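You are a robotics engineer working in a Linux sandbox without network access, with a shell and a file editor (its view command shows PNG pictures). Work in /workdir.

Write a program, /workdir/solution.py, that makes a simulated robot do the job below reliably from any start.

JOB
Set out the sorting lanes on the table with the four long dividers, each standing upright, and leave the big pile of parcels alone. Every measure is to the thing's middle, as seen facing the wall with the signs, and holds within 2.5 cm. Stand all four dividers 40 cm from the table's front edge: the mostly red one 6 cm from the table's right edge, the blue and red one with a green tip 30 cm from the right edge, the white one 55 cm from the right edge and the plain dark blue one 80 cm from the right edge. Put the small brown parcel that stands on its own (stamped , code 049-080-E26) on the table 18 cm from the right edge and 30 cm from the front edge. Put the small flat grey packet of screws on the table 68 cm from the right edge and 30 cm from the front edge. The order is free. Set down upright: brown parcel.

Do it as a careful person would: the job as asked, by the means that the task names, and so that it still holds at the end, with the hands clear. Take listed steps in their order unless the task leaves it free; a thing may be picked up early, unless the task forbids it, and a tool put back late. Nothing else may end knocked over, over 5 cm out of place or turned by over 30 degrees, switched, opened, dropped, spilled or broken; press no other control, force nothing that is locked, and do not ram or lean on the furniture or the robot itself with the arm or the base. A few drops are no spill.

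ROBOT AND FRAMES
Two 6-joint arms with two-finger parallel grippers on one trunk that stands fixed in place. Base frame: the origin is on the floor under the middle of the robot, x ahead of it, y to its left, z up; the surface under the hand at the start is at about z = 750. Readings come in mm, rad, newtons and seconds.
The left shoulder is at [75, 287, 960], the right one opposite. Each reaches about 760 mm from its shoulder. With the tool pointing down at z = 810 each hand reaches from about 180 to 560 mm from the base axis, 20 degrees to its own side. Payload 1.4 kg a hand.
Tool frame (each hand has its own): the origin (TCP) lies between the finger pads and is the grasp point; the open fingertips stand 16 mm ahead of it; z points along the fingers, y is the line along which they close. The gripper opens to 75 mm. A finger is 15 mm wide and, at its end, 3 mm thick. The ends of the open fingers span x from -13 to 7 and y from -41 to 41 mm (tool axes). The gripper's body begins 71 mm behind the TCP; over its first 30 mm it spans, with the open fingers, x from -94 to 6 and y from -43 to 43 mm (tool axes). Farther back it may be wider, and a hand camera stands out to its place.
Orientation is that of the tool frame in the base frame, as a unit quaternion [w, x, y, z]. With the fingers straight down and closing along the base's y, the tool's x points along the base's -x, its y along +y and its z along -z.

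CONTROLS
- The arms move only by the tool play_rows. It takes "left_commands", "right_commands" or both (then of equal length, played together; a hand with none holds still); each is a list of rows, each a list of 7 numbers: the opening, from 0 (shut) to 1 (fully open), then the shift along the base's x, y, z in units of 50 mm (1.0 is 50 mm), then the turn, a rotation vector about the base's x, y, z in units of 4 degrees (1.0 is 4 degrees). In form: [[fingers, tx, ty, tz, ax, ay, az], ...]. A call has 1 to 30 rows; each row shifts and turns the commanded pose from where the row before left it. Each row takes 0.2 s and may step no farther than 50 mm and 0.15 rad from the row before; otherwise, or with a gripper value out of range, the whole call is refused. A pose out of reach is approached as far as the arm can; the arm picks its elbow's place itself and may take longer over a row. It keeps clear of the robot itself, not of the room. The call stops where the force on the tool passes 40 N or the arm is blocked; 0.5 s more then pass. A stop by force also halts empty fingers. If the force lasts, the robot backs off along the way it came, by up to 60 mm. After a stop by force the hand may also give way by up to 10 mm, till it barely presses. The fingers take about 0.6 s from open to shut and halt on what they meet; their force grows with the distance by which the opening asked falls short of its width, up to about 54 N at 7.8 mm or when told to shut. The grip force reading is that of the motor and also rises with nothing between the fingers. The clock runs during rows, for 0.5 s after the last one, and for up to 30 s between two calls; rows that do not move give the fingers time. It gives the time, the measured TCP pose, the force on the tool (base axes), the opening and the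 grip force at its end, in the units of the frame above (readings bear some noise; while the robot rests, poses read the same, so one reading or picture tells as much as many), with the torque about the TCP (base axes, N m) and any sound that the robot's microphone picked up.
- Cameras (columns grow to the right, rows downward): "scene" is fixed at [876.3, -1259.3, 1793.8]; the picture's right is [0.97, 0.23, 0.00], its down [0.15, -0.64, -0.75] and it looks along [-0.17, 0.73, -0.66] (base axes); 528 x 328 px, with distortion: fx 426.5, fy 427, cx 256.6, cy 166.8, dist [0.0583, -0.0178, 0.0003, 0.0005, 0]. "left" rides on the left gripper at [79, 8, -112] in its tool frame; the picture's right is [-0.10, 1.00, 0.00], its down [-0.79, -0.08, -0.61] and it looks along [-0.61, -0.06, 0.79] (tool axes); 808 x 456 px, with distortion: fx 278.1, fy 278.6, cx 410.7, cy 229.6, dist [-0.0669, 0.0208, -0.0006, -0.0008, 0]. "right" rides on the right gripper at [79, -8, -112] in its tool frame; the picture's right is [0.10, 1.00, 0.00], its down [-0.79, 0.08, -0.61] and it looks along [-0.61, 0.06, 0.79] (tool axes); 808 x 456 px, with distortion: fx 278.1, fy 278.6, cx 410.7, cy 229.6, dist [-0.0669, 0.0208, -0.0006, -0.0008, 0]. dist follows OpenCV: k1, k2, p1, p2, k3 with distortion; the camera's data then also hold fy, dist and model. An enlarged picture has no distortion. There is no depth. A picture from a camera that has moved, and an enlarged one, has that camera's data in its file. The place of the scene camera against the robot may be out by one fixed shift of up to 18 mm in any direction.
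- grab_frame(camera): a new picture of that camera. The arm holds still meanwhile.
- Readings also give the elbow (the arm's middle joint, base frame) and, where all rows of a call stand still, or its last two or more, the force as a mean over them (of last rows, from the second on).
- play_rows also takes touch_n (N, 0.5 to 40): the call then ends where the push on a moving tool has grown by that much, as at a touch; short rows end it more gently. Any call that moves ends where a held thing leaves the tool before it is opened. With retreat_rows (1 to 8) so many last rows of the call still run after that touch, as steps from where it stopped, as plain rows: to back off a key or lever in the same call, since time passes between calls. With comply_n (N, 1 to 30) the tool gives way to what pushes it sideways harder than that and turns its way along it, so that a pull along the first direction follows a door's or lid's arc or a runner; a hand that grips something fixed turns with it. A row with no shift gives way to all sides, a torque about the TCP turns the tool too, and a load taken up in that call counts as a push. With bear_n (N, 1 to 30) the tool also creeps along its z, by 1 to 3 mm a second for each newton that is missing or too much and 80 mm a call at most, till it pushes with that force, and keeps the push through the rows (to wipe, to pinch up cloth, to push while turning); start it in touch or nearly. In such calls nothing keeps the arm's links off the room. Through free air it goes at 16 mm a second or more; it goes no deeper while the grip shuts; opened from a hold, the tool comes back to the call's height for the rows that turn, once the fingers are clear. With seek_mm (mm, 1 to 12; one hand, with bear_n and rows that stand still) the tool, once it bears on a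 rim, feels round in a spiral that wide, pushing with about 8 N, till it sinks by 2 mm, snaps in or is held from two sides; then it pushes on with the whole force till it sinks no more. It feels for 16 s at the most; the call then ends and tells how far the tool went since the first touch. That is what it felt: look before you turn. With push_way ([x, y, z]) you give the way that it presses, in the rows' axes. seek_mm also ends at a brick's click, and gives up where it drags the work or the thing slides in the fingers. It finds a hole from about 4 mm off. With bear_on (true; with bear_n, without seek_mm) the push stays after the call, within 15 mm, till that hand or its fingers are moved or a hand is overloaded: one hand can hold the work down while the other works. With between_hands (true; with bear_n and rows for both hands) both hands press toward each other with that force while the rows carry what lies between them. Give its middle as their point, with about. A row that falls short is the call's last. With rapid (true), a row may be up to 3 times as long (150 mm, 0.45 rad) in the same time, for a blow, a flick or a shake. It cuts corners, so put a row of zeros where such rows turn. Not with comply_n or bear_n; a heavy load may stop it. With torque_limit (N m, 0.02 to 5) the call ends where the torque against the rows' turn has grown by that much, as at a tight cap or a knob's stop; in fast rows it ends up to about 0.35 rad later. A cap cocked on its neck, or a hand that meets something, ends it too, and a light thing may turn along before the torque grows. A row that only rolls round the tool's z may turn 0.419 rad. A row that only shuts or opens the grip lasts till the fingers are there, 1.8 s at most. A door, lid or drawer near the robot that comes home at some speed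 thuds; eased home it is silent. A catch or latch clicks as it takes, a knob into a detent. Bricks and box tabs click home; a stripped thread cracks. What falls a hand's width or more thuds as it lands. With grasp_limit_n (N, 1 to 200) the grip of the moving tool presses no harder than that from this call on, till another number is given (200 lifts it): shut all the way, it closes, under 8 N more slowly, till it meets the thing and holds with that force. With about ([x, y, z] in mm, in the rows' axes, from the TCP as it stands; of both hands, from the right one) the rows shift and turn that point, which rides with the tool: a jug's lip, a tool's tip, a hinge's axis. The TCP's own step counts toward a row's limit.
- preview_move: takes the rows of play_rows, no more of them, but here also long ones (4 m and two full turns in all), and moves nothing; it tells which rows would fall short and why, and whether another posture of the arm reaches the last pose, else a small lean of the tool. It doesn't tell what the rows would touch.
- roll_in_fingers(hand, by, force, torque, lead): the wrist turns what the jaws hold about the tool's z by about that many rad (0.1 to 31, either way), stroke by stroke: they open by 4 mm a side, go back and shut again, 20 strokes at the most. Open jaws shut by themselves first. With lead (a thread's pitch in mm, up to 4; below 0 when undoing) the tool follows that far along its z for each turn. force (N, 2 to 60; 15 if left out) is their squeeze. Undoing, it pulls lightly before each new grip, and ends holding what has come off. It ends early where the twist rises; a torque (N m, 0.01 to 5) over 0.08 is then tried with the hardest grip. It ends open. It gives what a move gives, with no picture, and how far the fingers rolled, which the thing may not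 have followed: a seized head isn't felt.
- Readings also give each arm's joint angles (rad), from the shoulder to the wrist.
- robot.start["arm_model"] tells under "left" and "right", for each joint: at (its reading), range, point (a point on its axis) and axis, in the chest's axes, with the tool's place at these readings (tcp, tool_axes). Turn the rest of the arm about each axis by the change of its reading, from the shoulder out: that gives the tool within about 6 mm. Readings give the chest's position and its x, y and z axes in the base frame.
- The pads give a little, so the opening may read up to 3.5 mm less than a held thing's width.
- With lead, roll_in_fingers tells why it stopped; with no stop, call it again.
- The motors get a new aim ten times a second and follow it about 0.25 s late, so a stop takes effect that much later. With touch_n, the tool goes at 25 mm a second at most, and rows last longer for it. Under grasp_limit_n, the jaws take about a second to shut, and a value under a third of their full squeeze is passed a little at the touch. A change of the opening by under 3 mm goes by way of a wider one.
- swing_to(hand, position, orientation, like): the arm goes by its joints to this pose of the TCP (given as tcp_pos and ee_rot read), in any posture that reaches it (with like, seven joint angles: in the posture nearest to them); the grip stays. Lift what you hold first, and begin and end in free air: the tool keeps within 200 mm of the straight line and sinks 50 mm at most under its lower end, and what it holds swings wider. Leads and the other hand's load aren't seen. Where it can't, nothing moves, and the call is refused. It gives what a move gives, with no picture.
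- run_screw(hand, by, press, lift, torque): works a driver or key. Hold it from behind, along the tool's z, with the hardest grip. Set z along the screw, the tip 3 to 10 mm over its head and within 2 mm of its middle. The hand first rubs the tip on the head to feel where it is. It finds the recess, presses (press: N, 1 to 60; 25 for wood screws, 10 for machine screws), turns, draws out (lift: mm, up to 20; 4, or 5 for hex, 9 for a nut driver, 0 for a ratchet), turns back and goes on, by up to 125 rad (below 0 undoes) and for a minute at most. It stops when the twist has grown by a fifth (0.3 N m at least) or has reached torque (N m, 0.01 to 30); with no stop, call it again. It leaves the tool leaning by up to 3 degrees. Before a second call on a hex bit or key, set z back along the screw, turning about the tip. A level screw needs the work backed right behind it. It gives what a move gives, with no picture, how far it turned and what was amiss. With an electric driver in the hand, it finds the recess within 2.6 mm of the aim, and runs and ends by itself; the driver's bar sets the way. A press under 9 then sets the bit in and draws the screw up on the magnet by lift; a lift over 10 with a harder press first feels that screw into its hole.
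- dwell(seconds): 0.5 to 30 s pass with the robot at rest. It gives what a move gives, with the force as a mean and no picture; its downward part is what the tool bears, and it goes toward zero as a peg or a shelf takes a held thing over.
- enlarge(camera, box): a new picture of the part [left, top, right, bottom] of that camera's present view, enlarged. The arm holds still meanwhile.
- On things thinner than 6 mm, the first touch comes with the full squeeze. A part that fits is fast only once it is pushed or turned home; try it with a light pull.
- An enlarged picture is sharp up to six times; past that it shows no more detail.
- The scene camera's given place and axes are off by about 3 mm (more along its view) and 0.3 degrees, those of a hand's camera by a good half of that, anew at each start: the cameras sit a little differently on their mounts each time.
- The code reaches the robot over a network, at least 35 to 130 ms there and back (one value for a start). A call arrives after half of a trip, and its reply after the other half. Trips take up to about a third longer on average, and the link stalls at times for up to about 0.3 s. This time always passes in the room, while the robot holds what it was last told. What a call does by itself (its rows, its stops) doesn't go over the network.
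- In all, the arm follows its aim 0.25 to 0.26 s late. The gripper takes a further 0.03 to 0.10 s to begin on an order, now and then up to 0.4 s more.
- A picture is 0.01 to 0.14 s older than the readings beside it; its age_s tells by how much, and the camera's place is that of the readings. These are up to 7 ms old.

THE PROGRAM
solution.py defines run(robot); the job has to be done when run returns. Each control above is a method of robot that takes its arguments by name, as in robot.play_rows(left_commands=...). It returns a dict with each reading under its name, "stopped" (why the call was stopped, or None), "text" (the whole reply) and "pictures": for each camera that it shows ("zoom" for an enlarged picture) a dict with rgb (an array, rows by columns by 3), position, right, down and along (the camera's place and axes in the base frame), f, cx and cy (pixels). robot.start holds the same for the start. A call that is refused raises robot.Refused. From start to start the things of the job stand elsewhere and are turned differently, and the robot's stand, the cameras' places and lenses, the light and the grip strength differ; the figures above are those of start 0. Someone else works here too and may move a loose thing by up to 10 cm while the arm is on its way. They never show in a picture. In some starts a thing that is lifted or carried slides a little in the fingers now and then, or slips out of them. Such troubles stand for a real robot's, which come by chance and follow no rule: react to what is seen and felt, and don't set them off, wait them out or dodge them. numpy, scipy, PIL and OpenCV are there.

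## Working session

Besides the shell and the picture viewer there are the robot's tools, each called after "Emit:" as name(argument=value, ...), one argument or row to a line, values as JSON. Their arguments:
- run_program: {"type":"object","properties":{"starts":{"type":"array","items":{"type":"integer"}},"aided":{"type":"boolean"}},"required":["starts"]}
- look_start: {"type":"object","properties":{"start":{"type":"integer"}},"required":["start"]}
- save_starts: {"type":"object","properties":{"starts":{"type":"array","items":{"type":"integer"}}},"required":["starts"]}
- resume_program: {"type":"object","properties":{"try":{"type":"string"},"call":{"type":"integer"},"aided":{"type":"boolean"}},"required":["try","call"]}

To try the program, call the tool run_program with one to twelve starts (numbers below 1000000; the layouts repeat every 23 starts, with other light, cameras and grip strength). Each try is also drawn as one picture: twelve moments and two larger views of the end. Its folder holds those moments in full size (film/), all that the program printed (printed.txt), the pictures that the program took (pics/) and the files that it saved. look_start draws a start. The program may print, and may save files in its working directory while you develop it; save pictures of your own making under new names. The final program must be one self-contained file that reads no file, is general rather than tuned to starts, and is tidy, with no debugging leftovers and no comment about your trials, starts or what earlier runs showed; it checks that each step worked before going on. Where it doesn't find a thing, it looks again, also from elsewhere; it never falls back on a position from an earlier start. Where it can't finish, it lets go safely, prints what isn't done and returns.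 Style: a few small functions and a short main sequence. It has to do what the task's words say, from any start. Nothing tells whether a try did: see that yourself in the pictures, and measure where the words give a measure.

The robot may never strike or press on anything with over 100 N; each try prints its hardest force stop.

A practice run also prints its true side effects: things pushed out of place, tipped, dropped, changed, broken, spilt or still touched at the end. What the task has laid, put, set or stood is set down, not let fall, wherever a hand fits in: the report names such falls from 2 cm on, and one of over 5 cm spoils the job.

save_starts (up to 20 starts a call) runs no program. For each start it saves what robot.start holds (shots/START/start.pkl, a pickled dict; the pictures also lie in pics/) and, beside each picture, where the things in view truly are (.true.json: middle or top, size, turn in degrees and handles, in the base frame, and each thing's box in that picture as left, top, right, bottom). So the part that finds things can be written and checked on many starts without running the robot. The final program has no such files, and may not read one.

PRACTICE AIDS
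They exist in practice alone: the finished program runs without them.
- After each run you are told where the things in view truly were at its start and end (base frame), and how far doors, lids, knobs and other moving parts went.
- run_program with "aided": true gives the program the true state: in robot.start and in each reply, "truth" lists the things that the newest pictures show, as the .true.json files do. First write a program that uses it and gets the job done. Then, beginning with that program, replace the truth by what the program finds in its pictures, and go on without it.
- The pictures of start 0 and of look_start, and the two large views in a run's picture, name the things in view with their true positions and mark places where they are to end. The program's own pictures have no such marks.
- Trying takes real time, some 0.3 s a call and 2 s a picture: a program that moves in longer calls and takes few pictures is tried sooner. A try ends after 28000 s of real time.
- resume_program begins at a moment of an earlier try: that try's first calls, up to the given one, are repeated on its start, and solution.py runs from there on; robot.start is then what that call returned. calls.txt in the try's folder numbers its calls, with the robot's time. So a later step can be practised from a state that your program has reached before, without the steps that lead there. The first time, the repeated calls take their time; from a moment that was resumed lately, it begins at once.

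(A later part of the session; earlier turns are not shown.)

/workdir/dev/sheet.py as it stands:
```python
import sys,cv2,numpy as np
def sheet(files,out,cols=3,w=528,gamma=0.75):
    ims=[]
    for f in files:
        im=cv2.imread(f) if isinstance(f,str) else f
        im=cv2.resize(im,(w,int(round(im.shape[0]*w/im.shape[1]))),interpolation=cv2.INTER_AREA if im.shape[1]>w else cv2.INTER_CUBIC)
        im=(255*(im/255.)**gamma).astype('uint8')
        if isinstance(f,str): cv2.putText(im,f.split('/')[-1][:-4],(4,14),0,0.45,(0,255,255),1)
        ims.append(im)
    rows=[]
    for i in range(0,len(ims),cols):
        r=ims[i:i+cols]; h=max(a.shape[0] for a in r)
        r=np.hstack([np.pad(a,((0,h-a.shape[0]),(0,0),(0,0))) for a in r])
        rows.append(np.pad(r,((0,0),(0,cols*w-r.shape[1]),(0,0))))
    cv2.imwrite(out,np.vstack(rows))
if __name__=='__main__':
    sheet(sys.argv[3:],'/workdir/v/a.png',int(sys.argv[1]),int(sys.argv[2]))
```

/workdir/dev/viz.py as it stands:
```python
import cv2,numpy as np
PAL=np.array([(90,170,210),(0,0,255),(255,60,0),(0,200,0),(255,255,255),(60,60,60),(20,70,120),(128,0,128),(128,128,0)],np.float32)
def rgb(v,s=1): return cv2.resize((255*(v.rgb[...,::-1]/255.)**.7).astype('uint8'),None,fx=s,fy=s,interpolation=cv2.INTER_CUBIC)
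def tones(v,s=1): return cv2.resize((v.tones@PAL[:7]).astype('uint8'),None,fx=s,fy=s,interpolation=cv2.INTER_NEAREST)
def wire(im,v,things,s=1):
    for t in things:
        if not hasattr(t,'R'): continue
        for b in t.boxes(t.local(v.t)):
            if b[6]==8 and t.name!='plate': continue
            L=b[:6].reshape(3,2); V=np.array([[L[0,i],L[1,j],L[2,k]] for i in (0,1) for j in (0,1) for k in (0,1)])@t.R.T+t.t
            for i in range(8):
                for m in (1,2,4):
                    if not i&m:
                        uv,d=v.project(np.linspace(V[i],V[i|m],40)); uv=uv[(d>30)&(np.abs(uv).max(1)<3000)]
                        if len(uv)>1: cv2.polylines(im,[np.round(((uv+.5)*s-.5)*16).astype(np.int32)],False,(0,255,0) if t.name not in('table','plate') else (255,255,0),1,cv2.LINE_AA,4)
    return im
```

Emit:
run_program(
  starts=[0],
  aided=true,
)

```text
start 0: the program crashed; ended at 67 s after 58 calls; force stops 0; side effects: none; picture: runs/026_start0/film.png
truly, at the start (base frame, mm): divider middle [685.0, -332.0, 786.0], turned -90.0 degrees; sorting table top [795.0, -50.0, 750.0], turned -90.0 degrees; parcel middle [350.0, -260.0, 790.0], turned 0.0 degrees; green-tipped divider middle [632.0, -135.0, 786.0], turned -90.0 degrees; divider middle [633.0, 59.0, 786.0], turned -90.0 degrees; screw packet middle [311.0, 254.0, 758.0], turned -10.0 degrees; divider middle [658.0, 401.0, 786.0], turned -90.0 degrees
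truly, at the end (base frame, mm): divider middle [685.0, -332.0, 786.0], turned -90.0 degrees; sorting table top [795.0, -50.0, 750.0], turned -90.0 degrees; parcel middle [350.0, -260.0, 790.0], turned 0.0 degrees; green-tipped divider middle [632.0, -135.0, 786.0], turned -90.0 degrees; divider middle [633.0, 59.0, 786.0], turned -90.0 degrees; screw packet middle [311.0, 254.0, 758.0], turned -10.0 degrees; divider middle [658.0, 401.0, 786.0], turned -90.0 degrees
Traceback (most recent call last):
  File "/workdir/dev/wrap.py", line 71, in run
    try: (body or main.run)(Proxy(robot))
         ~~~~~~~~~~~~~~~~~~^^^^^^^^^^^^^^
  File "/workdir/dev/main.py", line 567, in run
    hand.rise()
    ~~~~~~~~~^^
  File "/workdir/dev/main.py", line 334, in rise
    self.move(np.array([*self.t[:2], z]), pace=25)
    ~~~~~~~~~^^^^^^^^^^^^^^^^^^^^^^^^^^^^^^^^^^^^^
  File "/workdir/dev/wrap.py", line 37, in g
    r=f(*a,**k)
  File "/workdir/dev/main.py", line 319, in move
    return self.play(shift, spin, count, **options)
           ~~~~~~~~~^^^^^^^^^^^^^^^^^^^^^^^^^^^^^^^
  File "/workdir/dev/main.py", line 311, in play
    reply = self.robot.play_rows(**{self.side + "_commands": [[float(value) for value in row]] * count}, **options)
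  File "/workdir/dev/wrap.py", line 14, in g
    rep=f(**kw); N[0]+=1
Refused: row 1 steps farther than a row can; nothing moved
```

```bash
cd /workdir; grep look runs/026_start0/log.txt | head -12 | cut -c1-170;  python3 dev/replay.py runs/026_start0/looks/038.pkl 0
```

```text
  look#17 red d [ 685. -331.  786.] -0.0 sh0.80 e[2. 0. 0.] ey-0.0 tilt0 | r [ 562.  -331.2  892.9] y0.8 w35.9 sh [-7.  0. -3.]
  look#23 red d [ 685. -331.  786.] -0.0 sh0.80 e[2. 0. 0.] ey-0.0 tilt0 | r [ 564.7 -332.2  851. ] y-0.4 w35.9 sh [-8. -1. -3.]
  look#31 red d [ 685. -331.  786.] 0.0 sh0.74 e[2. 0. 0.] ey0.0 tilt0 | r [ 571.8 -331.6  807.5] y0.0 w35.9 sh [-8. -2. -3.]
  look#36 red d [ 685. -331.  786.] -0.0 sh0.80 e[2. 0. 0.] ey-0.0 tilt0 | r [ 565.9 -332.7  872. ] y1.0 w35.9 sh [-7. -4. -4.]
  look#43 red d [ 685. -331.  786.] -0.1 sh0.71 e[2. 0. 0.] ey-0.1 tilt0 | r [ 565.1 -341.5  850.3] y4.8 w35.9 sh [ -8. -15. -10.]
  look#51 red d [ 685. -331.  786.] -0.1 sh0.46 e[2. 0. 0.] ey-0.1 tilt0 | r [ 587.  -424.1  745.2] y17.4 w35.9 sh [  12. -108.  -64.]
  look#57 red d [ 685. -331.  786.] -0.1 sh0.38 LOST e[2. 0. 0.] ey-0.1 tilt0 | r [ 4933.8 -9015.2 -5892.3] y26.9 w35.9 sh [ 4383. -8793. -6832.]Traceback (most recent call last):
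  File "/workdir/dev/replay.py", line 24, in <module>
    room,focus=restore(sys.argv[1]); ims=[]; f0=main.fit; k=int(sys.argv[2])
               ~~~~~~~^^^^^^^^^^^^^
  File "/workdir/dev/replay.py", line 10, in restore
    D=pickle.load(open(f,'rb')); room=Room(Fake(D)); S=D['after'] if after else D
                  ~~~~^^^^^^^^
FileNotFoundError: [Errno 2] No such file or directory: 'runs/026_start0/looks/038.pkl'
```

View /workdir/v/a.png

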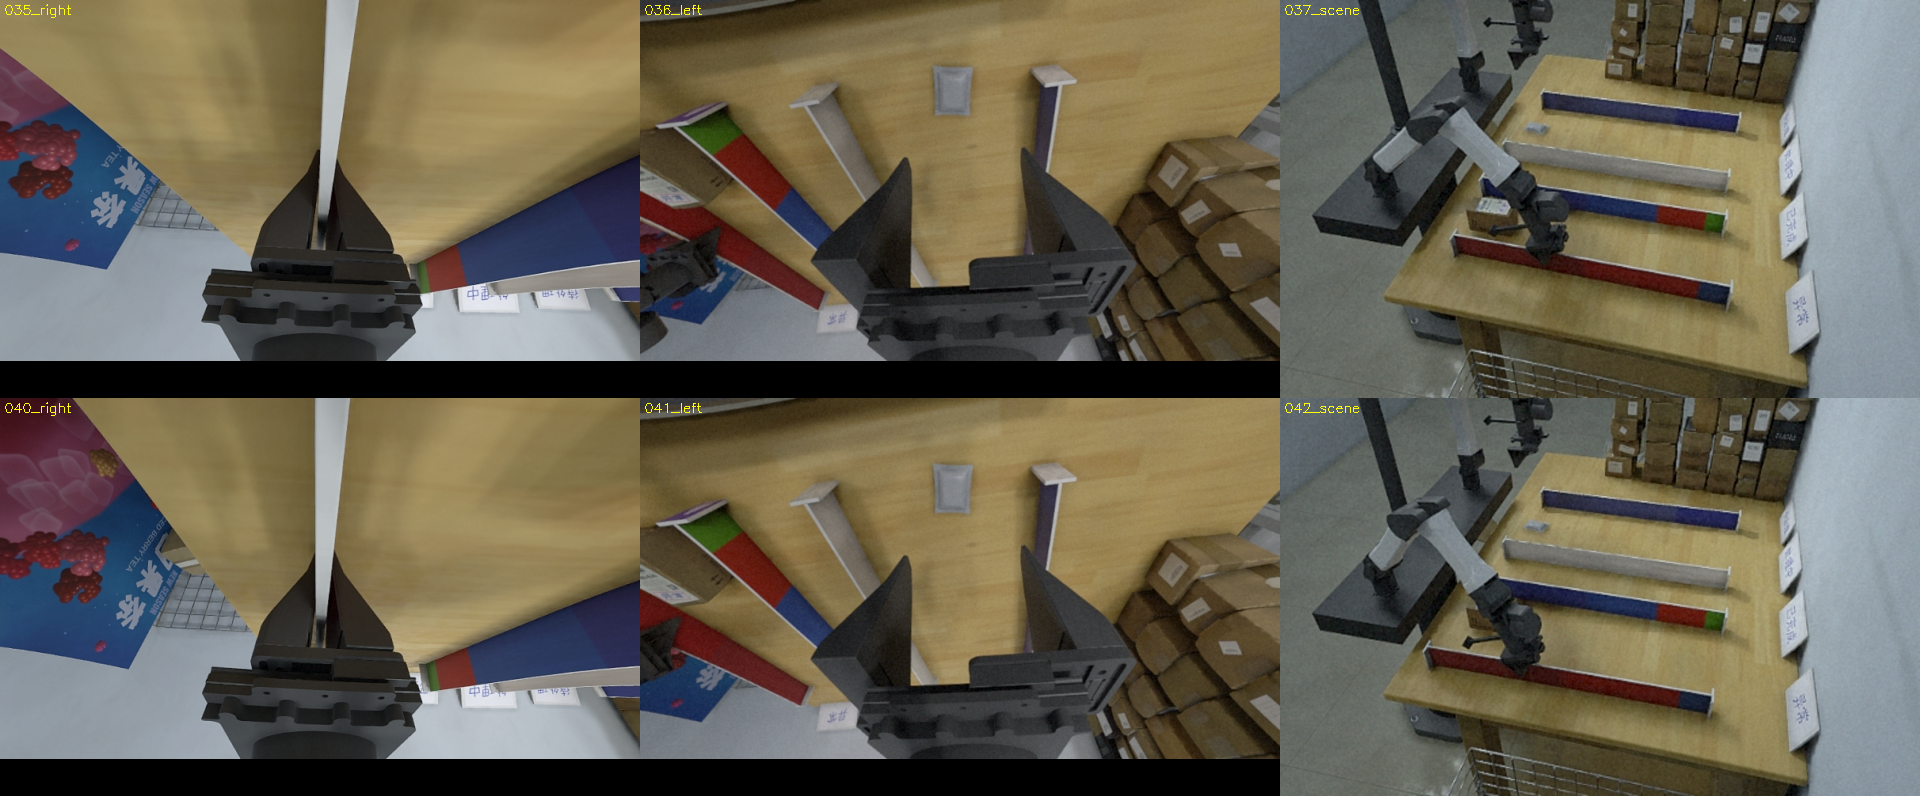

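```bash
cd /workdir && cat dev/main.py
```

```text
import cv2
import numpy as np
from scipy.spatial.transform import Rotation

TABLE_Z = 750.0
WOOD, RED, BLUE, GREEN, WHITE, DARK, BROWN, OTHER, UNKNOWN = range(9)
# Per tone, against the table's wood: log red/green, log blue/green, log brightness and its spread.
TONES = np.array([(0, 0, -0.1, 0.45), (1.1, 0.3, -1.1, 0.6), (-0.22, 1.15, -0.8, 0.6),
                  (-0.65, -0.9, -1.0, 0.6), (-0.14, 0.45, 0.2, 0.45), (-0.18, 0.52, -1.3, 0.45),
                  (0.11, -0.05, -1.15, 0.35)], np.float32)
BLOOM = 0.25
GRID_STEP, GRID_PAD = 10, 40
GRID = np.stack(np.meshgrid(np.arange(-100, 1100, GRID_STEP), np.arange(-750, 750, GRID_STEP), indexing="ij"), -1)
# How far a fit may correct a pose: three shifts (mm) and three turns (rad).
SCENE_SPREAD = (10, 10, 10, 0.005, 0.005, 0.005)
HAND_SPREAD = (5, 5, 4, 0.05, 0.05, 0.05)
FLAT_SPREAD = (40, 40, 1e-3, 1e-6, 1e-6, 0.2)
LOOSE_SPREAD = (40, 40, 20, 0.1, 0.1, 0.2)
COARSE, FINE = (50, 35, 20, 10, 5), (10, 5, 3)
OPEN = 75.0
SAFE_Z = 875.0
PLATE_CLEAR_X = 532.0
CAGE_GAP, CAGE_Z, CAGE_PITCH = 7.0, 792.0, 22.0
LEG = 70.0


def turn(roll=0.0, pitch=0.0, yaw=0.0):
    return Rotation.from_euler("xyz", [roll, pitch, yaw], degrees=True).as_matrix()


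def tool(pitch=0.0, yaw=0.0, roll=0.0):
    """The hand pointing down, its fingers swung forward by `pitch`, rolled about x and turned by `yaw`."""
    return turn(roll, 0, yaw) @ turn(pitch=180 - pitch)


def heading(axis):
    """The direction of a two-ended axis on the table, from -90 to 90 degrees."""
    return (np.degrees(np.arctan2(axis[1], axis[0])) + 90) % 180 - 90


def tone_maps(rgb):
    """For each pixel, how likely it is of each tone; the table's wood is the white balance."""
    image = cv2.GaussianBlur(rgb.astype(np.float32), (0, 0), 0.6)
    r, g, b = image.transpose(2, 0, 1)
    wood = (r > g) & (r < 1.45 * g) & (b < 0.8 * g) & (g > 20)
    wood &= g > np.percentile(g[wood], 30)
    logs = np.log(image + 4)
    logs -= np.median(logs[wood], 0)
    u, v, light = logs[..., :1] - logs[..., 1:2], logs[..., 2:] - logs[..., 1:2], logs.mean(2, keepdims=True)
    far = ((u - TONES[:, 0]) ** 2 + (v - TONES[:, 1]) ** 2) / 0.17 ** 2 + ((light - TONES[:, 2]) / TONES[:, 3]) ** 2
    odds = np.exp(-0.5 * (far - far.min(2, keepdims=True)))
    return odds / odds.sum(2, keepdims=True)


def sample(image, uv):
    return cv2.remap(image, np.clip(uv, -9, 9999).astype(np.float32), None, cv2.INTER_LINEAR)


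def entry(box, eye, slope):
    """How far along each ray it enters the box; infinite where it misses."""
    a, b = (box[0:6:2] - eye)[:, None] * slope, (box[1:6:2] - eye)[:, None] * slope
    enter, leave = np.minimum(a, b).max(0), np.maximum(a, b).min(0)
    return np.where((enter <= leave) & (leave > 0), enter, np.inf)


class Body:
    """A pose (R, t) that a fit may correct by about `spread`."""

    def put(self, R, t, spread=FLAT_SPREAD):
        self.R, self.t, self.spread, self.fix = R, np.array(t, float), np.array(spread, float), np.zeros(6)
        return self

    def nudge(self, step):
        self.R, self.t = Rotation.from_rotvec(step[3:]).as_matrix() @ self.R, self.t + step[:3]
        self.fix = self.fix + step


class View(Body):
    """One picture, undistorted and sorted into tones, with its camera's pose."""

    def __init__(self, picture, spread):
        self.K = np.array([[picture["f"], 0, picture["cx"]], [0, picture.get("fy", picture["f"]), picture["cy"]], [0, 0, 1]])
        rgb = cv2.undistort(np.ascontiguousarray(picture["rgb"]), self.K, np.array(picture.get("dist", np.zeros(5)), float))
        self.tones, self.rgb = tone_maps(rgb), cv2.GaussianBlur(rgb.astype(np.float32), (0, 0), 0.5)
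        self.stride = 2 if spread == SCENE_SPREAD else 5
        self.pixels = np.stack(np.meshgrid(*[np.arange(0, n, self.stride) for n in rgb.shape[1::-1]]), -1)
        self.put(np.array([picture["right"], picture["down"], picture["along"]]).T, picture["position"], spread)

    def project(self, points):
        p = (points - self.t) @ self.R @ self.K.T
        depth = np.maximum(p[..., 2:], 1e-3)
        return p[..., :2] / depth, depth[..., 0]

    def cast(self, uv, things):
        """The tone and the thing (its number, or -1) that the model shows at these pixels."""
        rays = np.c_[uv, np.ones(len(uv))] @ (self.R @ np.linalg.inv(self.K)).T
        nearest, tone, owner = np.full(len(uv), np.inf), np.full(len(uv), OTHER), np.full(len(uv), -1)
        for number, thing in enumerate(things):
            eye, slope = thing.local(self.t), 1 / (thing.R.T @ rays.T + 1e-9)
            near = np.flatnonzero(entry(thing.hull, eye, slope) < nearest)
            for box in thing.boxes(eye):
                depth = entry(box, eye, slope[:, near])
                hit = depth < nearest[near]
                nearest[near[hit]], tone[near[hit]], owner[near[hit]] = depth[hit], box[6], number
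        return tone, owner

    def evidence(self, known):
        """Per sampled pixel, what speaks for each tone where no known thing is. White counts over the table only."""
        tones = self.tones[::self.stride, ::self.stride]
        shown = self.cast(self.pixels.reshape(-1, 2), known)[0].reshape(tones.shape[:2] + (1,))
        free = (shown == WOOD) | (shown == OTHER) & (np.arange(OTHER) != WHITE)
        return (tones - 0.4 * (tones[..., :1] + tones[..., BROWN:])) * free


class Thing(Body):
    """Boxes (x from, to, y from, to, z from, to, tone) about its middle. The faces are what a search looks for."""

    def __init__(self, name, faces, trim=(), mirrored=False):
        self.name, self.parts, self.face_count, self.mirrored = name, np.array([*faces, *trim], float), len(faces), mirrored
        self.hull = np.c_[self.parts[:, 0:6:2].min(0), self.parts[:, 1:6:2].max(0)].ravel()
        self.found = False

    def local(self, points):
        return (points - self.t) @ self.R

    @property
    def yaw(self):
        return heading(self.R[:, 0])

    @property
    def upright(self):
        return self.R[2, 2] > 0.9

    def boxes(self, eye):
        if self.mirrored and eye[1] > 0:
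            return self.parts[:, [1, 0, 2, 3, 4, 5, 6]] * [-1, -1, 1, 1, 1, 1, 1]
        return self.parts

    def marks(self, side):
        """Points spread over the faces, with their tones, as seen from this side of the thing."""
        for face in self.boxes((0, side, 0))[:self.face_count]:
            spans = [np.linspace(low, high, 2 * int(np.sqrt(high - low) / 2.5) + 1)[1::2] if high - low > 20
                     else [(low + high) / 2] for low, high in face[:6].reshape(3, 2)]
            for point in np.stack(np.meshgrid(*spans), -1).reshape(-1, 3):
                yield point, int(face[6])

    def edges(self, eye):
        """Points along the boxes' edges and the edges' directions, in the base frame."""
        points, ways = [np.zeros((0, 3))], [np.zeros((0, 3))]
        for box in self.boxes(self.local(eye)):
            limits = box[:6].reshape(3, 2)
            for axis, (low, high) in enumerate(limits):
                if high - low > 20 and box[6] != UNKNOWN:
                    along = np.linspace(low, high, int(np.sqrt(high - low)) + 2)[1:-1]
                    grid = np.meshgrid(*[along if k == axis else limits[k] for k in range(3)])
                    points.append(np.stack(grid, -1).reshape(-1, 3))
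                    ways.append(np.tile(np.eye(3)[axis], (len(points[-1]), 1)))
        return np.vstack(points) @ self.R.T + self.t, np.vstack(ways) @ self.R.T


def divider(name, *bands):
    """A board between two end plates. Its bands (end, tone) run left to right on either face."""
    starts = [-360] + [end for end, _ in bands]
    faces = [(start, end, -2.5, 2.5, -37.3, 33.5, tone) for start, (end, tone) in zip(starts, bands)]
    trim = [(-360, 360, -2.5, 2.5, 33.5, 34, WHITE)]
    for side in (-1, 1):
        trim += [(side * 363 - 3, side * 363 + 3, -21, 21, -36, 36, WHITE),
                 (side * 366 - 0.1, side * 366 + 0.1, -20, 20, -35, 35, UNKNOWN)]
    return Thing(name, faces, trim, mirrored=True)


def match_edges(view, things, thing, reach):
    """Where the picture shows the thing's edges within `reach` mm: model points, image normals, pixels."""
    points, ways = thing.edges(view.t)
    uv, depth = view.project(points)
    along = view.project(points + ways)[0] - uv
    normals = along[:, ::-1] * [1, -1] / (np.linalg.norm(along, axis=1, keepdims=True) + 1e-9)
    keep = (depth > 40) & (uv > 3).all(1) & (uv < np.array(view.tones.shape[1::-1]) - 4).all(1)
    points, uv, depth, normals = points[keep], uv[keep], depth[keep], normals[keep]
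    tones, owners = (part.reshape(2, -1) for part in view.cast(np.r_[uv - 0.5 * normals, uv + 0.5 * normals], things))
    tones[tones == BROWN] = WOOD
    keep = (tones[0] != tones[1]) & (tones != UNKNOWN).all(0) & (owners == things.index(thing)).any(0)
    points, uv, depth, normals, tones = points[keep], uv[keep], depth[keep], normals[keep], tones[:, keep]
    if not len(points):
        return points, normals, uv
    reach = np.clip(reach * view.K[0, 0] / depth, 2.5, 45)[:, None]
    steps = np.arange(-int(reach.max()) - 3, int(reach.max()) + 4)
    seen = sample(view.tones, uv[:, None] + steps[:, None] * normals[:, None])
    seen[..., WOOD] += seen[..., BROWN]
    sides = [np.take_along_axis(seen, np.minimum(tone, BROWN)[:, None, None], 2)[..., 0] for tone in tones]
    for k in (0, 1):
        sides[k] = np.where((tones[k] == OTHER)[:, None], seen[..., :DARK].sum(2) - sides[1 - k], sides[k])
    rise = cv2.filter2D(sides[1] - sides[0], -1, np.array([[-0.4, -0.6, 0, 0.6, 0.4]], np.float32))
    best = np.where(np.abs(steps) <= reach, rise - 0.3 * np.abs(steps) / reach, -9).argmax(1)
    good = rise[np.arange(len(best)), best] > 1.1
    uv = uv + steps[best, None] * normals
    fine = np.arange(-2.5, 2.6, 0.5)
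    colours = sample(view.rgb, uv[:, None] + fine[:, None] * normals[:, None])
    change = ((colours[:, 2:] - colours[:, :-2]) * (colours[:, -3:-2] - colours[:, 2:3])).sum(2)
    weights = np.maximum(change - 0.6 * change.max(1, keepdims=True), 1e-6)
    bloom = BLOOM * np.diff((tones == WHITE) * 1.0, axis=0)[0]
    uv = uv + (weights @ fine[1:-1] / weights.sum(1) + bloom)[:, None] * normals
    return points[good], normals[good], uv[good]


def fit(views, things, free, reaches):
    """Correct the free views and things till the model's edges lie on those in the pictures."""
    for reach in reaches:
        matches = [(view, thing, *match_edges(view, things, thing, reach))
                   for view in views for thing in things if view in free or thing in free]
        matches = [(view, thing, thing.local(points), normals, found) for view, thing, points, normals, found in matches]
        for scale in (reach / 3, reach / 6, reach / 12):
            spread = np.concatenate([body.spread for body in free])
            normal, pull = np.diag(spread ** -2.0), -np.concatenate([body.fix for body in free]) / spread ** 2
            for view, thing, points, normals, found in matches:
                points = points @ thing.R.T + thing.t
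                uv, depth = view.project(points)
                miss = ((found - uv) * normals).sum(1)
                slope = (normals @ view.K[:2] - (normals * uv).sum(1)[:, None] * [0, 0, 1]) @ view.R.T / depth[:, None]
                jacobian = np.zeros((len(miss), len(free), 6))
                for body, sign in ((thing, 1), (view, -1)):
                    if body in free:
                        jacobian[:, free.index(body)] = sign * np.c_[slope, np.cross(points - body.t, slope)]
                jacobian = jacobian.reshape(len(miss), 6 * len(free))
                weight = 0.1 / (np.maximum(scale * view.K[0, 0] / depth, 0.7) ** 2 + miss ** 2)
                normal += jacobian.T @ (jacobian * weight[:, None])
                pull += jacobian.T @ (weight * miss)
            for body, step in zip(free, np.linalg.solve(normal, pull).reshape(-1, 6)):
                body.nudge(step)


def support(views, others, thing):
    """How well the pictures bear out the thing's pose: a score, and the share of its pixels that agree."""
    hits, misses = np.zeros(OTHER), 20.0
    for view in views:
        inside = view.cast(view.pixels.reshape(-1, 2), [thing])[1].reshape(view.pixels.shape[:2]) == 0
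        uv = view.pixels[cv2.dilate(inside.astype(np.uint8), np.ones((5, 5))) > 0]
        shown, owner = view.cast(uv, others + [thing])
        tones = view.tones[uv[:, 1], uv[:, 0]]
        own, around = (owner == len(others)) & (shown != WOOD) & (shown < OTHER), shown == WOOD
        own &= (shown != WHITE) | (view.cast(uv, others)[0] < OTHER)
        agree = tones[own, shown[own]]
        hits += np.bincount(shown[own], agree, OTHER)
        misses += (1 - agree - tones[own, DARK]).sum() + tones[around, RED:DARK].sum()
    share = hits.sum() / (hits.sum() + misses)
    return np.sqrt(hits).sum() * share ** 2, share


def on_grid(view, image, z):
    return sample(image, view.project(np.dstack([GRID, np.full(GRID.shape[:2], z)]))[0] / view.stride)


def search(views, evidence, area, thing, R, z, count=3):
    """A few poses in the area, R turned about the vertical, at which the thing's faces fit the pictures best."""
    marks = [(R @ point, tone, side) for side in (-1, 1) for point, tone in thing.marks(side)]
    keys, maps = [(round(point[2]), tone, side) for point, tone, side in marks], {}
    for level, tone, side in set(keys):
        cells = np.dstack([GRID, np.full(area.shape, z + level)])
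        seen = sum(on_grid(view, image[..., tone].copy(), z + level) * ((view.t - cells) @ R[:, 1] * side > 0)
                   for view, image in zip(views, evidence))
        maps[level, tone, side] = np.pad((seen - (tone == WHITE) * cv2.blur(seen, (17, 17))) * area, GRID_PAD)
    yaws, totals = range(-180, 180, 3), []
    for yaw in yaws:
        offsets = np.round(np.array([mark[0] for mark in marks]) @ turn(yaw=yaw).T / GRID_STEP).astype(int) + GRID_PAD
        totals.append(sum(maps[key][i:i + area.shape[0], j:j + area.shape[1]] for key, (i, j, _) in zip(keys, offsets)))
    best, turns = np.max(totals, 0), np.argmax(totals, 0)
    for _ in range(count):
        cell = np.unravel_index(best.argmax(), best.shape)
        pose = turn(yaw=yaws[turns[cell]]) @ R, np.array([*GRID[cell], z], float)
        yield pose
        away = (np.dstack([GRID, np.full(area.shape, z)]) - pose[1]) @ pose[0]
        best[(np.abs(away) < thing.hull[1::2] + 40).all(2)] = -np.inf


def table_corner(views, known):
    """The front right corner of the wood that these views show near the robot."""
    wood = 0
    for view in views:
        tones = view.tones[::view.stride, ::view.stride]
        clear = view.cast(view.pixels.reshape(-1, 2), known)[1].reshape(tones.shape[:2]) < 0
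        wood = wood + on_grid(view, (tones[..., WOOD] + tones[..., BROWN] - 0.4) * clear, TABLE_Z) * (GRID[..., 0] < 350)
    return GRID.reshape(-1, 2)[wood[::-1, ::-1].cumsum(0).cumsum(1)[::-1, ::-1].argmax()]


class Hand:
    """One arm. Its pose (R, t) is the reading, corrected by what its camera last showed."""

    def __init__(self, robot, side):
        self.robot, self.side, self.sign, self.opening = robot, side, 1 if side == "left" else -1, OPEN
        self.lean, self.shift = np.eye(3), np.zeros(3)
        self.read(robot.start)

    def read(self, reply):
        self.width = reply[self.side + "_width"]
        self.R = self.lean @ Rotation.from_quat(np.roll(reply[self.side + "_ee_rot"], -1)).as_matrix()
        self.t = self.shift + reply[self.side + "_tcp_pos"]

    def view(self):
        view = View(self.robot.grab_frame(camera=self.side)["pictures"][self.side], HAND_SPREAD)
        view.put(self.lean @ view.R, self.t + self.lean @ (view.t - self.t + self.shift), HAND_SPREAD)
        self.mount = view.R.T @ self.R, (self.t - view.t) @ view.R
        return view

    def learn(self, view):
        """Take over the pose of the latest view, after that has been fitted to the room."""
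        R, t = view.R @ self.mount[0], view.t + view.R @ self.mount[1]
        self.lean, self.shift, self.R, self.t = R @ self.R.T @ self.lean, self.shift + t - self.t, R, t

    def play(self, shift, spin, count, **options):
        row = [self.opening / OPEN, *(np.array(shift) / 50 / count), *(np.degrees(spin) / 4 / count)]
        reply = self.robot.play_rows(**{self.side + "_commands": [[float(value) for value in row]] * count}, **options)
        self.read(reply)
        return not reply["stopped"]

    def move(self, t, R=None, pace=40, **options):
        """One straight move; false if it was stopped on the way."""
        shift, spin = t - self.t, Rotation.from_matrix((self.R if R is None else R) @ self.R.T).as_rotvec()
        count = int(min(30, 1 + max(np.linalg.norm(shift) / pace, np.linalg.norm(spin) / 0.12)))
        return self.play(shift, spin, count, **options)

    def go(self, t, R, within=3.0):
        """Move, and make up for what the soft joints leave over."""
        for _ in range(4):
            if not self.move(t, R) or np.linalg.norm(t - self.t) < within:
                break
        return np.linalg.norm(t - self.t) < 10

    def jaws(self, opening, **options):
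        self.opening = opening
        self.play((0, 0, 0), (0, 0, 0), 2, **options)

    def rise(self, z=SAFE_Z):
        if self.t[2] < z - 5:
            self.move(np.array([*self.t[:2], z]), pace=25)

    def perch(self, x=270, y=260, z=1010, pitch=5):
        """Go to a place high above the table, from where the camera sees much of it."""
        self.rise(920)
        self.move(np.array([x, self.sign * y, z]), tool(pitch))


class Room:
    """What is known of the table and of the things on it, and the means to look at them."""

    def __init__(self, robot):
        self.robot, self.hands = robot, [Hand(robot, "right"), Hand(robot, "left")]
        self.plate = Thing("base plate", [(-100, 170, -440, 440, 790, 860, UNKNOWN)]).put(turn(), (0, 0, 0))
        self.table = Thing("table", [(-2, 1200, 1, 1700, -2.5, -2, WOOD)],
                           [(-1.8, 1200, 1.2, 1700, -40, -2.5, UNKNOWN), (900, 1300, -20, 1800, -40, 1, UNKNOWN),
                            (-20, 1300, 1200, 1800, -40, 1, UNKNOWN), (330, 1100, 1230, 1700, 0, 500, UNKNOWN)])
        green = divider("green-tipped divider", (170, BLUE), (308, RED), (360, GREEN))
        red = divider("red divider", (284, RED), (360, BLUE))
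        blue, white = divider("blue divider", (360, BLUE)), divider("white divider", (360, WHITE))
        self.parcel = Thing("parcel", [(-33, 58, -28, 28, 39, 40, WHITE)],
                            [(-65, 65, -33, 33, -40, 38.5, BROWN), (-65, 65, -33, 33, 38.5, 39, WOOD)])
        self.packet = Thing("packet", [(-38, 38, -28.5, 28.5, -1, 0, WHITE)])
        self.things = [green, red, blue, white, self.parcel, self.packet]
        self.goals = {red: (400, 60), self.parcel: (300, 180), green: (400, 300), white: (400, 550),
                      self.packet: (300, 680), blue: (400, 800)}

    def known(self, but=None):
        return [self.plate, self.table] + [thing for thing in self.things if thing.found and thing is not but]

    def locate(self, views, thing, reaches=COARSE):
        """Search the table for the thing in each of its postures, and keep the pose that the pictures support best."""
        others = self.known(but=thing)
        results = [(1.2 * support(views, others, thing)[0], thing.R, thing.t, thing.spread)] if thing.found else []
        evidence = [view.evidence(others) for view in views]
        cells = self.table.local(np.dstack([GRID, GRID[..., 0]]))[..., :2]
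        area = ((cells > -30) & (cells < (950, 1200))).all(2)
        for roll, height in {self.parcel: [(0, 40)], self.packet: [(0, 8)]}.get(thing, [(0, 36), (90, 21)]):
            spread = LOOSE_SPREAD if roll else FLAT_SPREAD
            poses = search(views, evidence, area, thing, turn(roll), TABLE_Z + height)
            R, t = max(poses, key=lambda pose: support(views, others, thing.put(*pose)))
            for flip in (0, 180) if thing is self.parcel or roll else (0,):
                fit(views, others + [thing.put(turn(yaw=flip) @ R, t, spread)], [thing], reaches)
                if np.linalg.norm(thing.fix[3:]) < 0.5:
                    results.append((support(views, others, thing)[0], thing.R, thing.t, spread))
        _, R, t, spread = max(results, key=lambda result: result[0], default=(0, R, t, spread))
        for step in (30, 8) if thing.mirrored else ():
            shifted = [t + R[:, 0] * step * k for k in (0, -1, 1, -2, 2, -3, 3)]
            t = max(shifted, key=lambda t: support(views, others, thing.put(R, t)))
        thing.share = support(views, others, thing.put(R, t, spread))[1]
        thing.found = thing.share > 0.4 or not reaches

    def scene_view(self):
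        return View(self.robot.grab_frame(camera="scene")["pictures"]["scene"], SCENE_SPREAD)

    def survey(self):
        """The first look: find the table's edges, the things, and how the cameras truly sit."""
        views = []
        for place in ((230, 480, 975, -15), ()):
            for hand in self.hands:
                hand.perch(*place)
            views += [hand.view() for hand in self.hands]
        self.table.put(turn(), (*table_corner(views[:2], [self.plate]), TABLE_Z))
        self.scene = self.scene_view()
        views.append(self.scene)
        for alone, together in (((), COARSE), (COARSE, FINE)):
            for thing in self.things:
                thing.found = False
            for thing in self.things:
                self.locate(views, thing, alone)
            fit(views, self.known(), views + self.known()[1:], together)
        for hand, view in zip(self.hands, views[2:]):
            hand.learn(view)

    def look(self, things):
        """New pictures from where the hands are: find these things again, and the hands' true poses."""
        moving = [hand.view() for hand in self.hands]
        views = moving + [self.scene_view().put(self.scene.R, self.scene.t, SCENE_SPREAD)]
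        for thing in self.known()[2:]:
            thing.put(thing.R, thing.t, thing.spread)
        fit(views, self.known(), moving + [thing for thing in things if thing.found], COARSE[2:])
        for thing in things:
            self.locate(views, thing)
        fit(views, self.known(), moving + [thing for thing in things if thing.found], FINE)
        for hand, view in zip(self.hands, moving):
            hand.learn(view)
        return all(thing.found for thing in things)

    def look_around(self):
        """Look at everything with the hands out of the way, and from other places while something is missing."""
        for place in ((), (330, 120, 1020, 10), (330, 420, 1020, 10), (430, 260, 1020, 20)):
            for hand in self.hands:
                hand.perch(*place)
            if self.look([thing for thing in self.things if not (place and thing.found)]):
                break

    def goal(self, thing):
        t = self.table.t + self.table.R @ (*self.goals[thing], thing.t[2] - TABLE_Z)
        if thing.mirrored:
            t[0] += np.clip(PLATE_CLEAR_X - t[0], 0, 12)
        return t

    def placed(self, thing):
        if not (thing.found and thing.upright):
            return False
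        straight = not thing.mirrored or abs(thing.yaw - self.table.yaw) < 2.5
        return straight and np.abs(self.goal(thing) - thing.t).max() < 10

    def clearance(self, thing, t, yaw):
        """The least gap on the table between the thing, put at this pose, and the others or the robot."""
        gaps = [footprint_gap(footprint(thing, t, yaw), footprint(other, other.t, other.yaw))
                for other in self.known(but=thing) if other is not self.table and (other is not self.plate or thing.mirrored)]
        return min(gaps, default=np.inf)

    def free(self, thing, t, yaw):
        """Whether the thing can slide straight to this pose without coming too near to anything."""
        least = min(4.0, self.clearance(thing, thing.t, thing.yaw) - 1, self.clearance(thing, self.goal(thing), self.table.yaw) - 1)
        return all(self.clearance(thing, thing.t + share * (t - thing.t), thing.yaw + share * (yaw - thing.yaw)) > max(least, -12)
                   for share in np.linspace(0, 1, 20)[1:])


def footprint(thing, t, yaw):
    """The corners of the thing's outline on the table, for this place and turn."""
    (x0, x1), (y0, y1) = thing.hull[:2], thing.hull[2:4] if thing.upright else thing.hull[4:]
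    return np.array([(x0, y0), (x1, y0), (x1, y1), (x0, y1)]) @ turn(yaw=yaw)[:2, :2].T + t[:2]


def footprint_gap(one, other):
    """The gap between two rectangles along their best separating side; below zero they overlap."""
    axes = np.vstack([np.diff(one[:3], axis=0), np.diff(other[:3], axis=0)])
    axes = axes / np.linalg.norm(axes, axis=1, keepdims=True)
    a, b = one @ axes.T, other @ axes.T
    return np.maximum(a.min(0) - b.max(0), b.min(0) - a.max(0)).max()


def straddle(room, hand, thing, grip, opening):
    """Bring the open fingers down on both sides of the thing, to the pose that grip() gives as the thing now lies."""
    hand.jaws(opening, grasp_limit_n=200)
    height, hover = SAFE_Z + 20, thing.t[2] + thing.hull[5] + 30
    for _ in range(7):
        t, R = grip()
        hand.go(np.array([*t[:2], height]), R)
        if not room.look([thing]):
            break
        t, R = grip()
        near = np.linalg.norm((t - hand.t)[:2]) < 12
        if near and height == hover and hand.go(np.array([*t[:2], height]), R, 1.0):
            hand.move(t, R, pace=10, touch_n=12)
            if room.look([thing]) and np.abs(grip()[0] - hand.t).max() < 10:
                return True
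            near = False
        height = hover if near else SAFE_Z
        hand.rise(height)
    return False


def carry(room, hand, thing):
    """Pick the parcel or the packet up, only just off the table if the way is free, and set it down at its place."""
    depth = 15 if thing is room.parcel else 12

    def grip():
        return thing.t + (0, 0, depth), tool(10, thing.yaw)

    if not straddle(room, hand, thing, grip, OPEN):
        return
    hand.jaws(0, grasp_limit_n=15)
    if hand.width > 40:
        lift = np.array([0, 0, 14 if room.free(thing, room.goal(thing), room.table.yaw) else 100])
        spin = turn(yaw=room.table.yaw - thing.yaw)
        t, R = room.goal(thing) + spin @ (hand.t - thing.t), spin @ hand.R
        if hand.move(hand.t + lift, pace=10) and hand.move(t + lift, R, pace=15) and hand.go(t + lift, R):
            hand.move(t - (0, 0, 3), R, pace=8, touch_n=8)
    hand.jaws(OPEN)


def next_leg(room, board):
    """The next pose on the board's way: straight for its place, else ahead or sideways first."""
    miss, yaw = room.goal(board) - board.t, board.yaw + np.clip(room.table.yaw - board.yaw, -8, 8)
    for way in (miss, miss * (1, 0, 0), miss * (0, 1, 0)):
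        leg = way * min(1, LEG / max(np.linalg.norm(way), 1))
        if (way is miss or np.linalg.norm(leg) > 5) and room.free(board, board.t + leg, yaw):
            return board.t + leg, yaw
    return None


def slide(room, hand, board):
    """Slide a standing divider between nearly shut fingers, which hold it upright without squeezing the thin board."""
    def grip():
        reach = [105 + np.sqrt(max(495 ** 2 - (t[1] - 300 * hand.sign) ** 2, 0)) - t[0] for t in (board.t, room.goal(board))]
        along = np.clip(min(reach), -240, -120)
        return board.t + turn(yaw=board.yaw) @ (along, 0, CAGE_Z - board.t[2]), tool(CAGE_PITCH, board.yaw)

    if not straddle(room, hand, board, grip, 36):
        return
    hand.jaws(14)
    hand.jaws(CAGE_GAP)
    play = 3.5
    for _ in range(12):
        held = (hand.t - board.t) @ turn(yaw=board.yaw)
        there = np.abs(room.goal(board) - board.t).max() < 5 and abs(board.yaw - room.table.yaw) < 1
        leg = None if there or abs(held[1]) > 15 else next_leg(room, board)
        if leg is None:
            break
        t, yaw = leg
        # The board only follows lengthwise while its far end drags sideways and so wedges it between the fingers.
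        ahead, aside, _ = (t - board.t) @ turn(yaw=board.yaw)
        far = aside + 366 * np.radians(yaw - board.yaw)
        swing = np.copysign(max(abs(far), 0.25 * abs(ahead)), far)
        yaw += np.degrees((swing - far) / 366)
        twist = np.copysign(play, swing) if abs(swing) > 3 else 0
        hand.move(hand.t, tool(CAGE_PITCH, board.yaw + twist))
        hand.move(t + turn(yaw=yaw) @ (held[0], held[1], CAGE_Z - t[2]), tool(CAGE_PITCH, yaw + twist), pace=12)
        board.put(turn(yaw=yaw), t)
        if not (room.look([board]) and board.upright):
            break
        if abs(swing) > 20:
            play = np.clip(np.sign(swing) * (heading(hand.R[:, 1]) % 180 - 90 - board.yaw), 1.5, 7)
    hand.jaws(36)


def run(robot):
    room = Room(robot)
    room.survey()
    tries = dict.fromkeys(room.goals, 0)
    while True:
        todo = [thing for thing in room.goals if thing.found and not room.placed(thing) and tries[thing] < 4]
        todo = [thing for thing in todo if thing.upright]
        if not todo:
            break
        thing = todo[0]
        tries[thing] += 1
        hand = room.hands[int(thing.t[1] + room.goal(thing)[1] > 0)]
        (slide if thing.mirrored else carry)(room, hand, thing)
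        hand.rise()
        hand.jaws(OPEN)
        room.look_around()
    for thing in room.goals:
        if not room.placed(thing):
            print(f"Not done: the {thing.name} is not at its place.")
```

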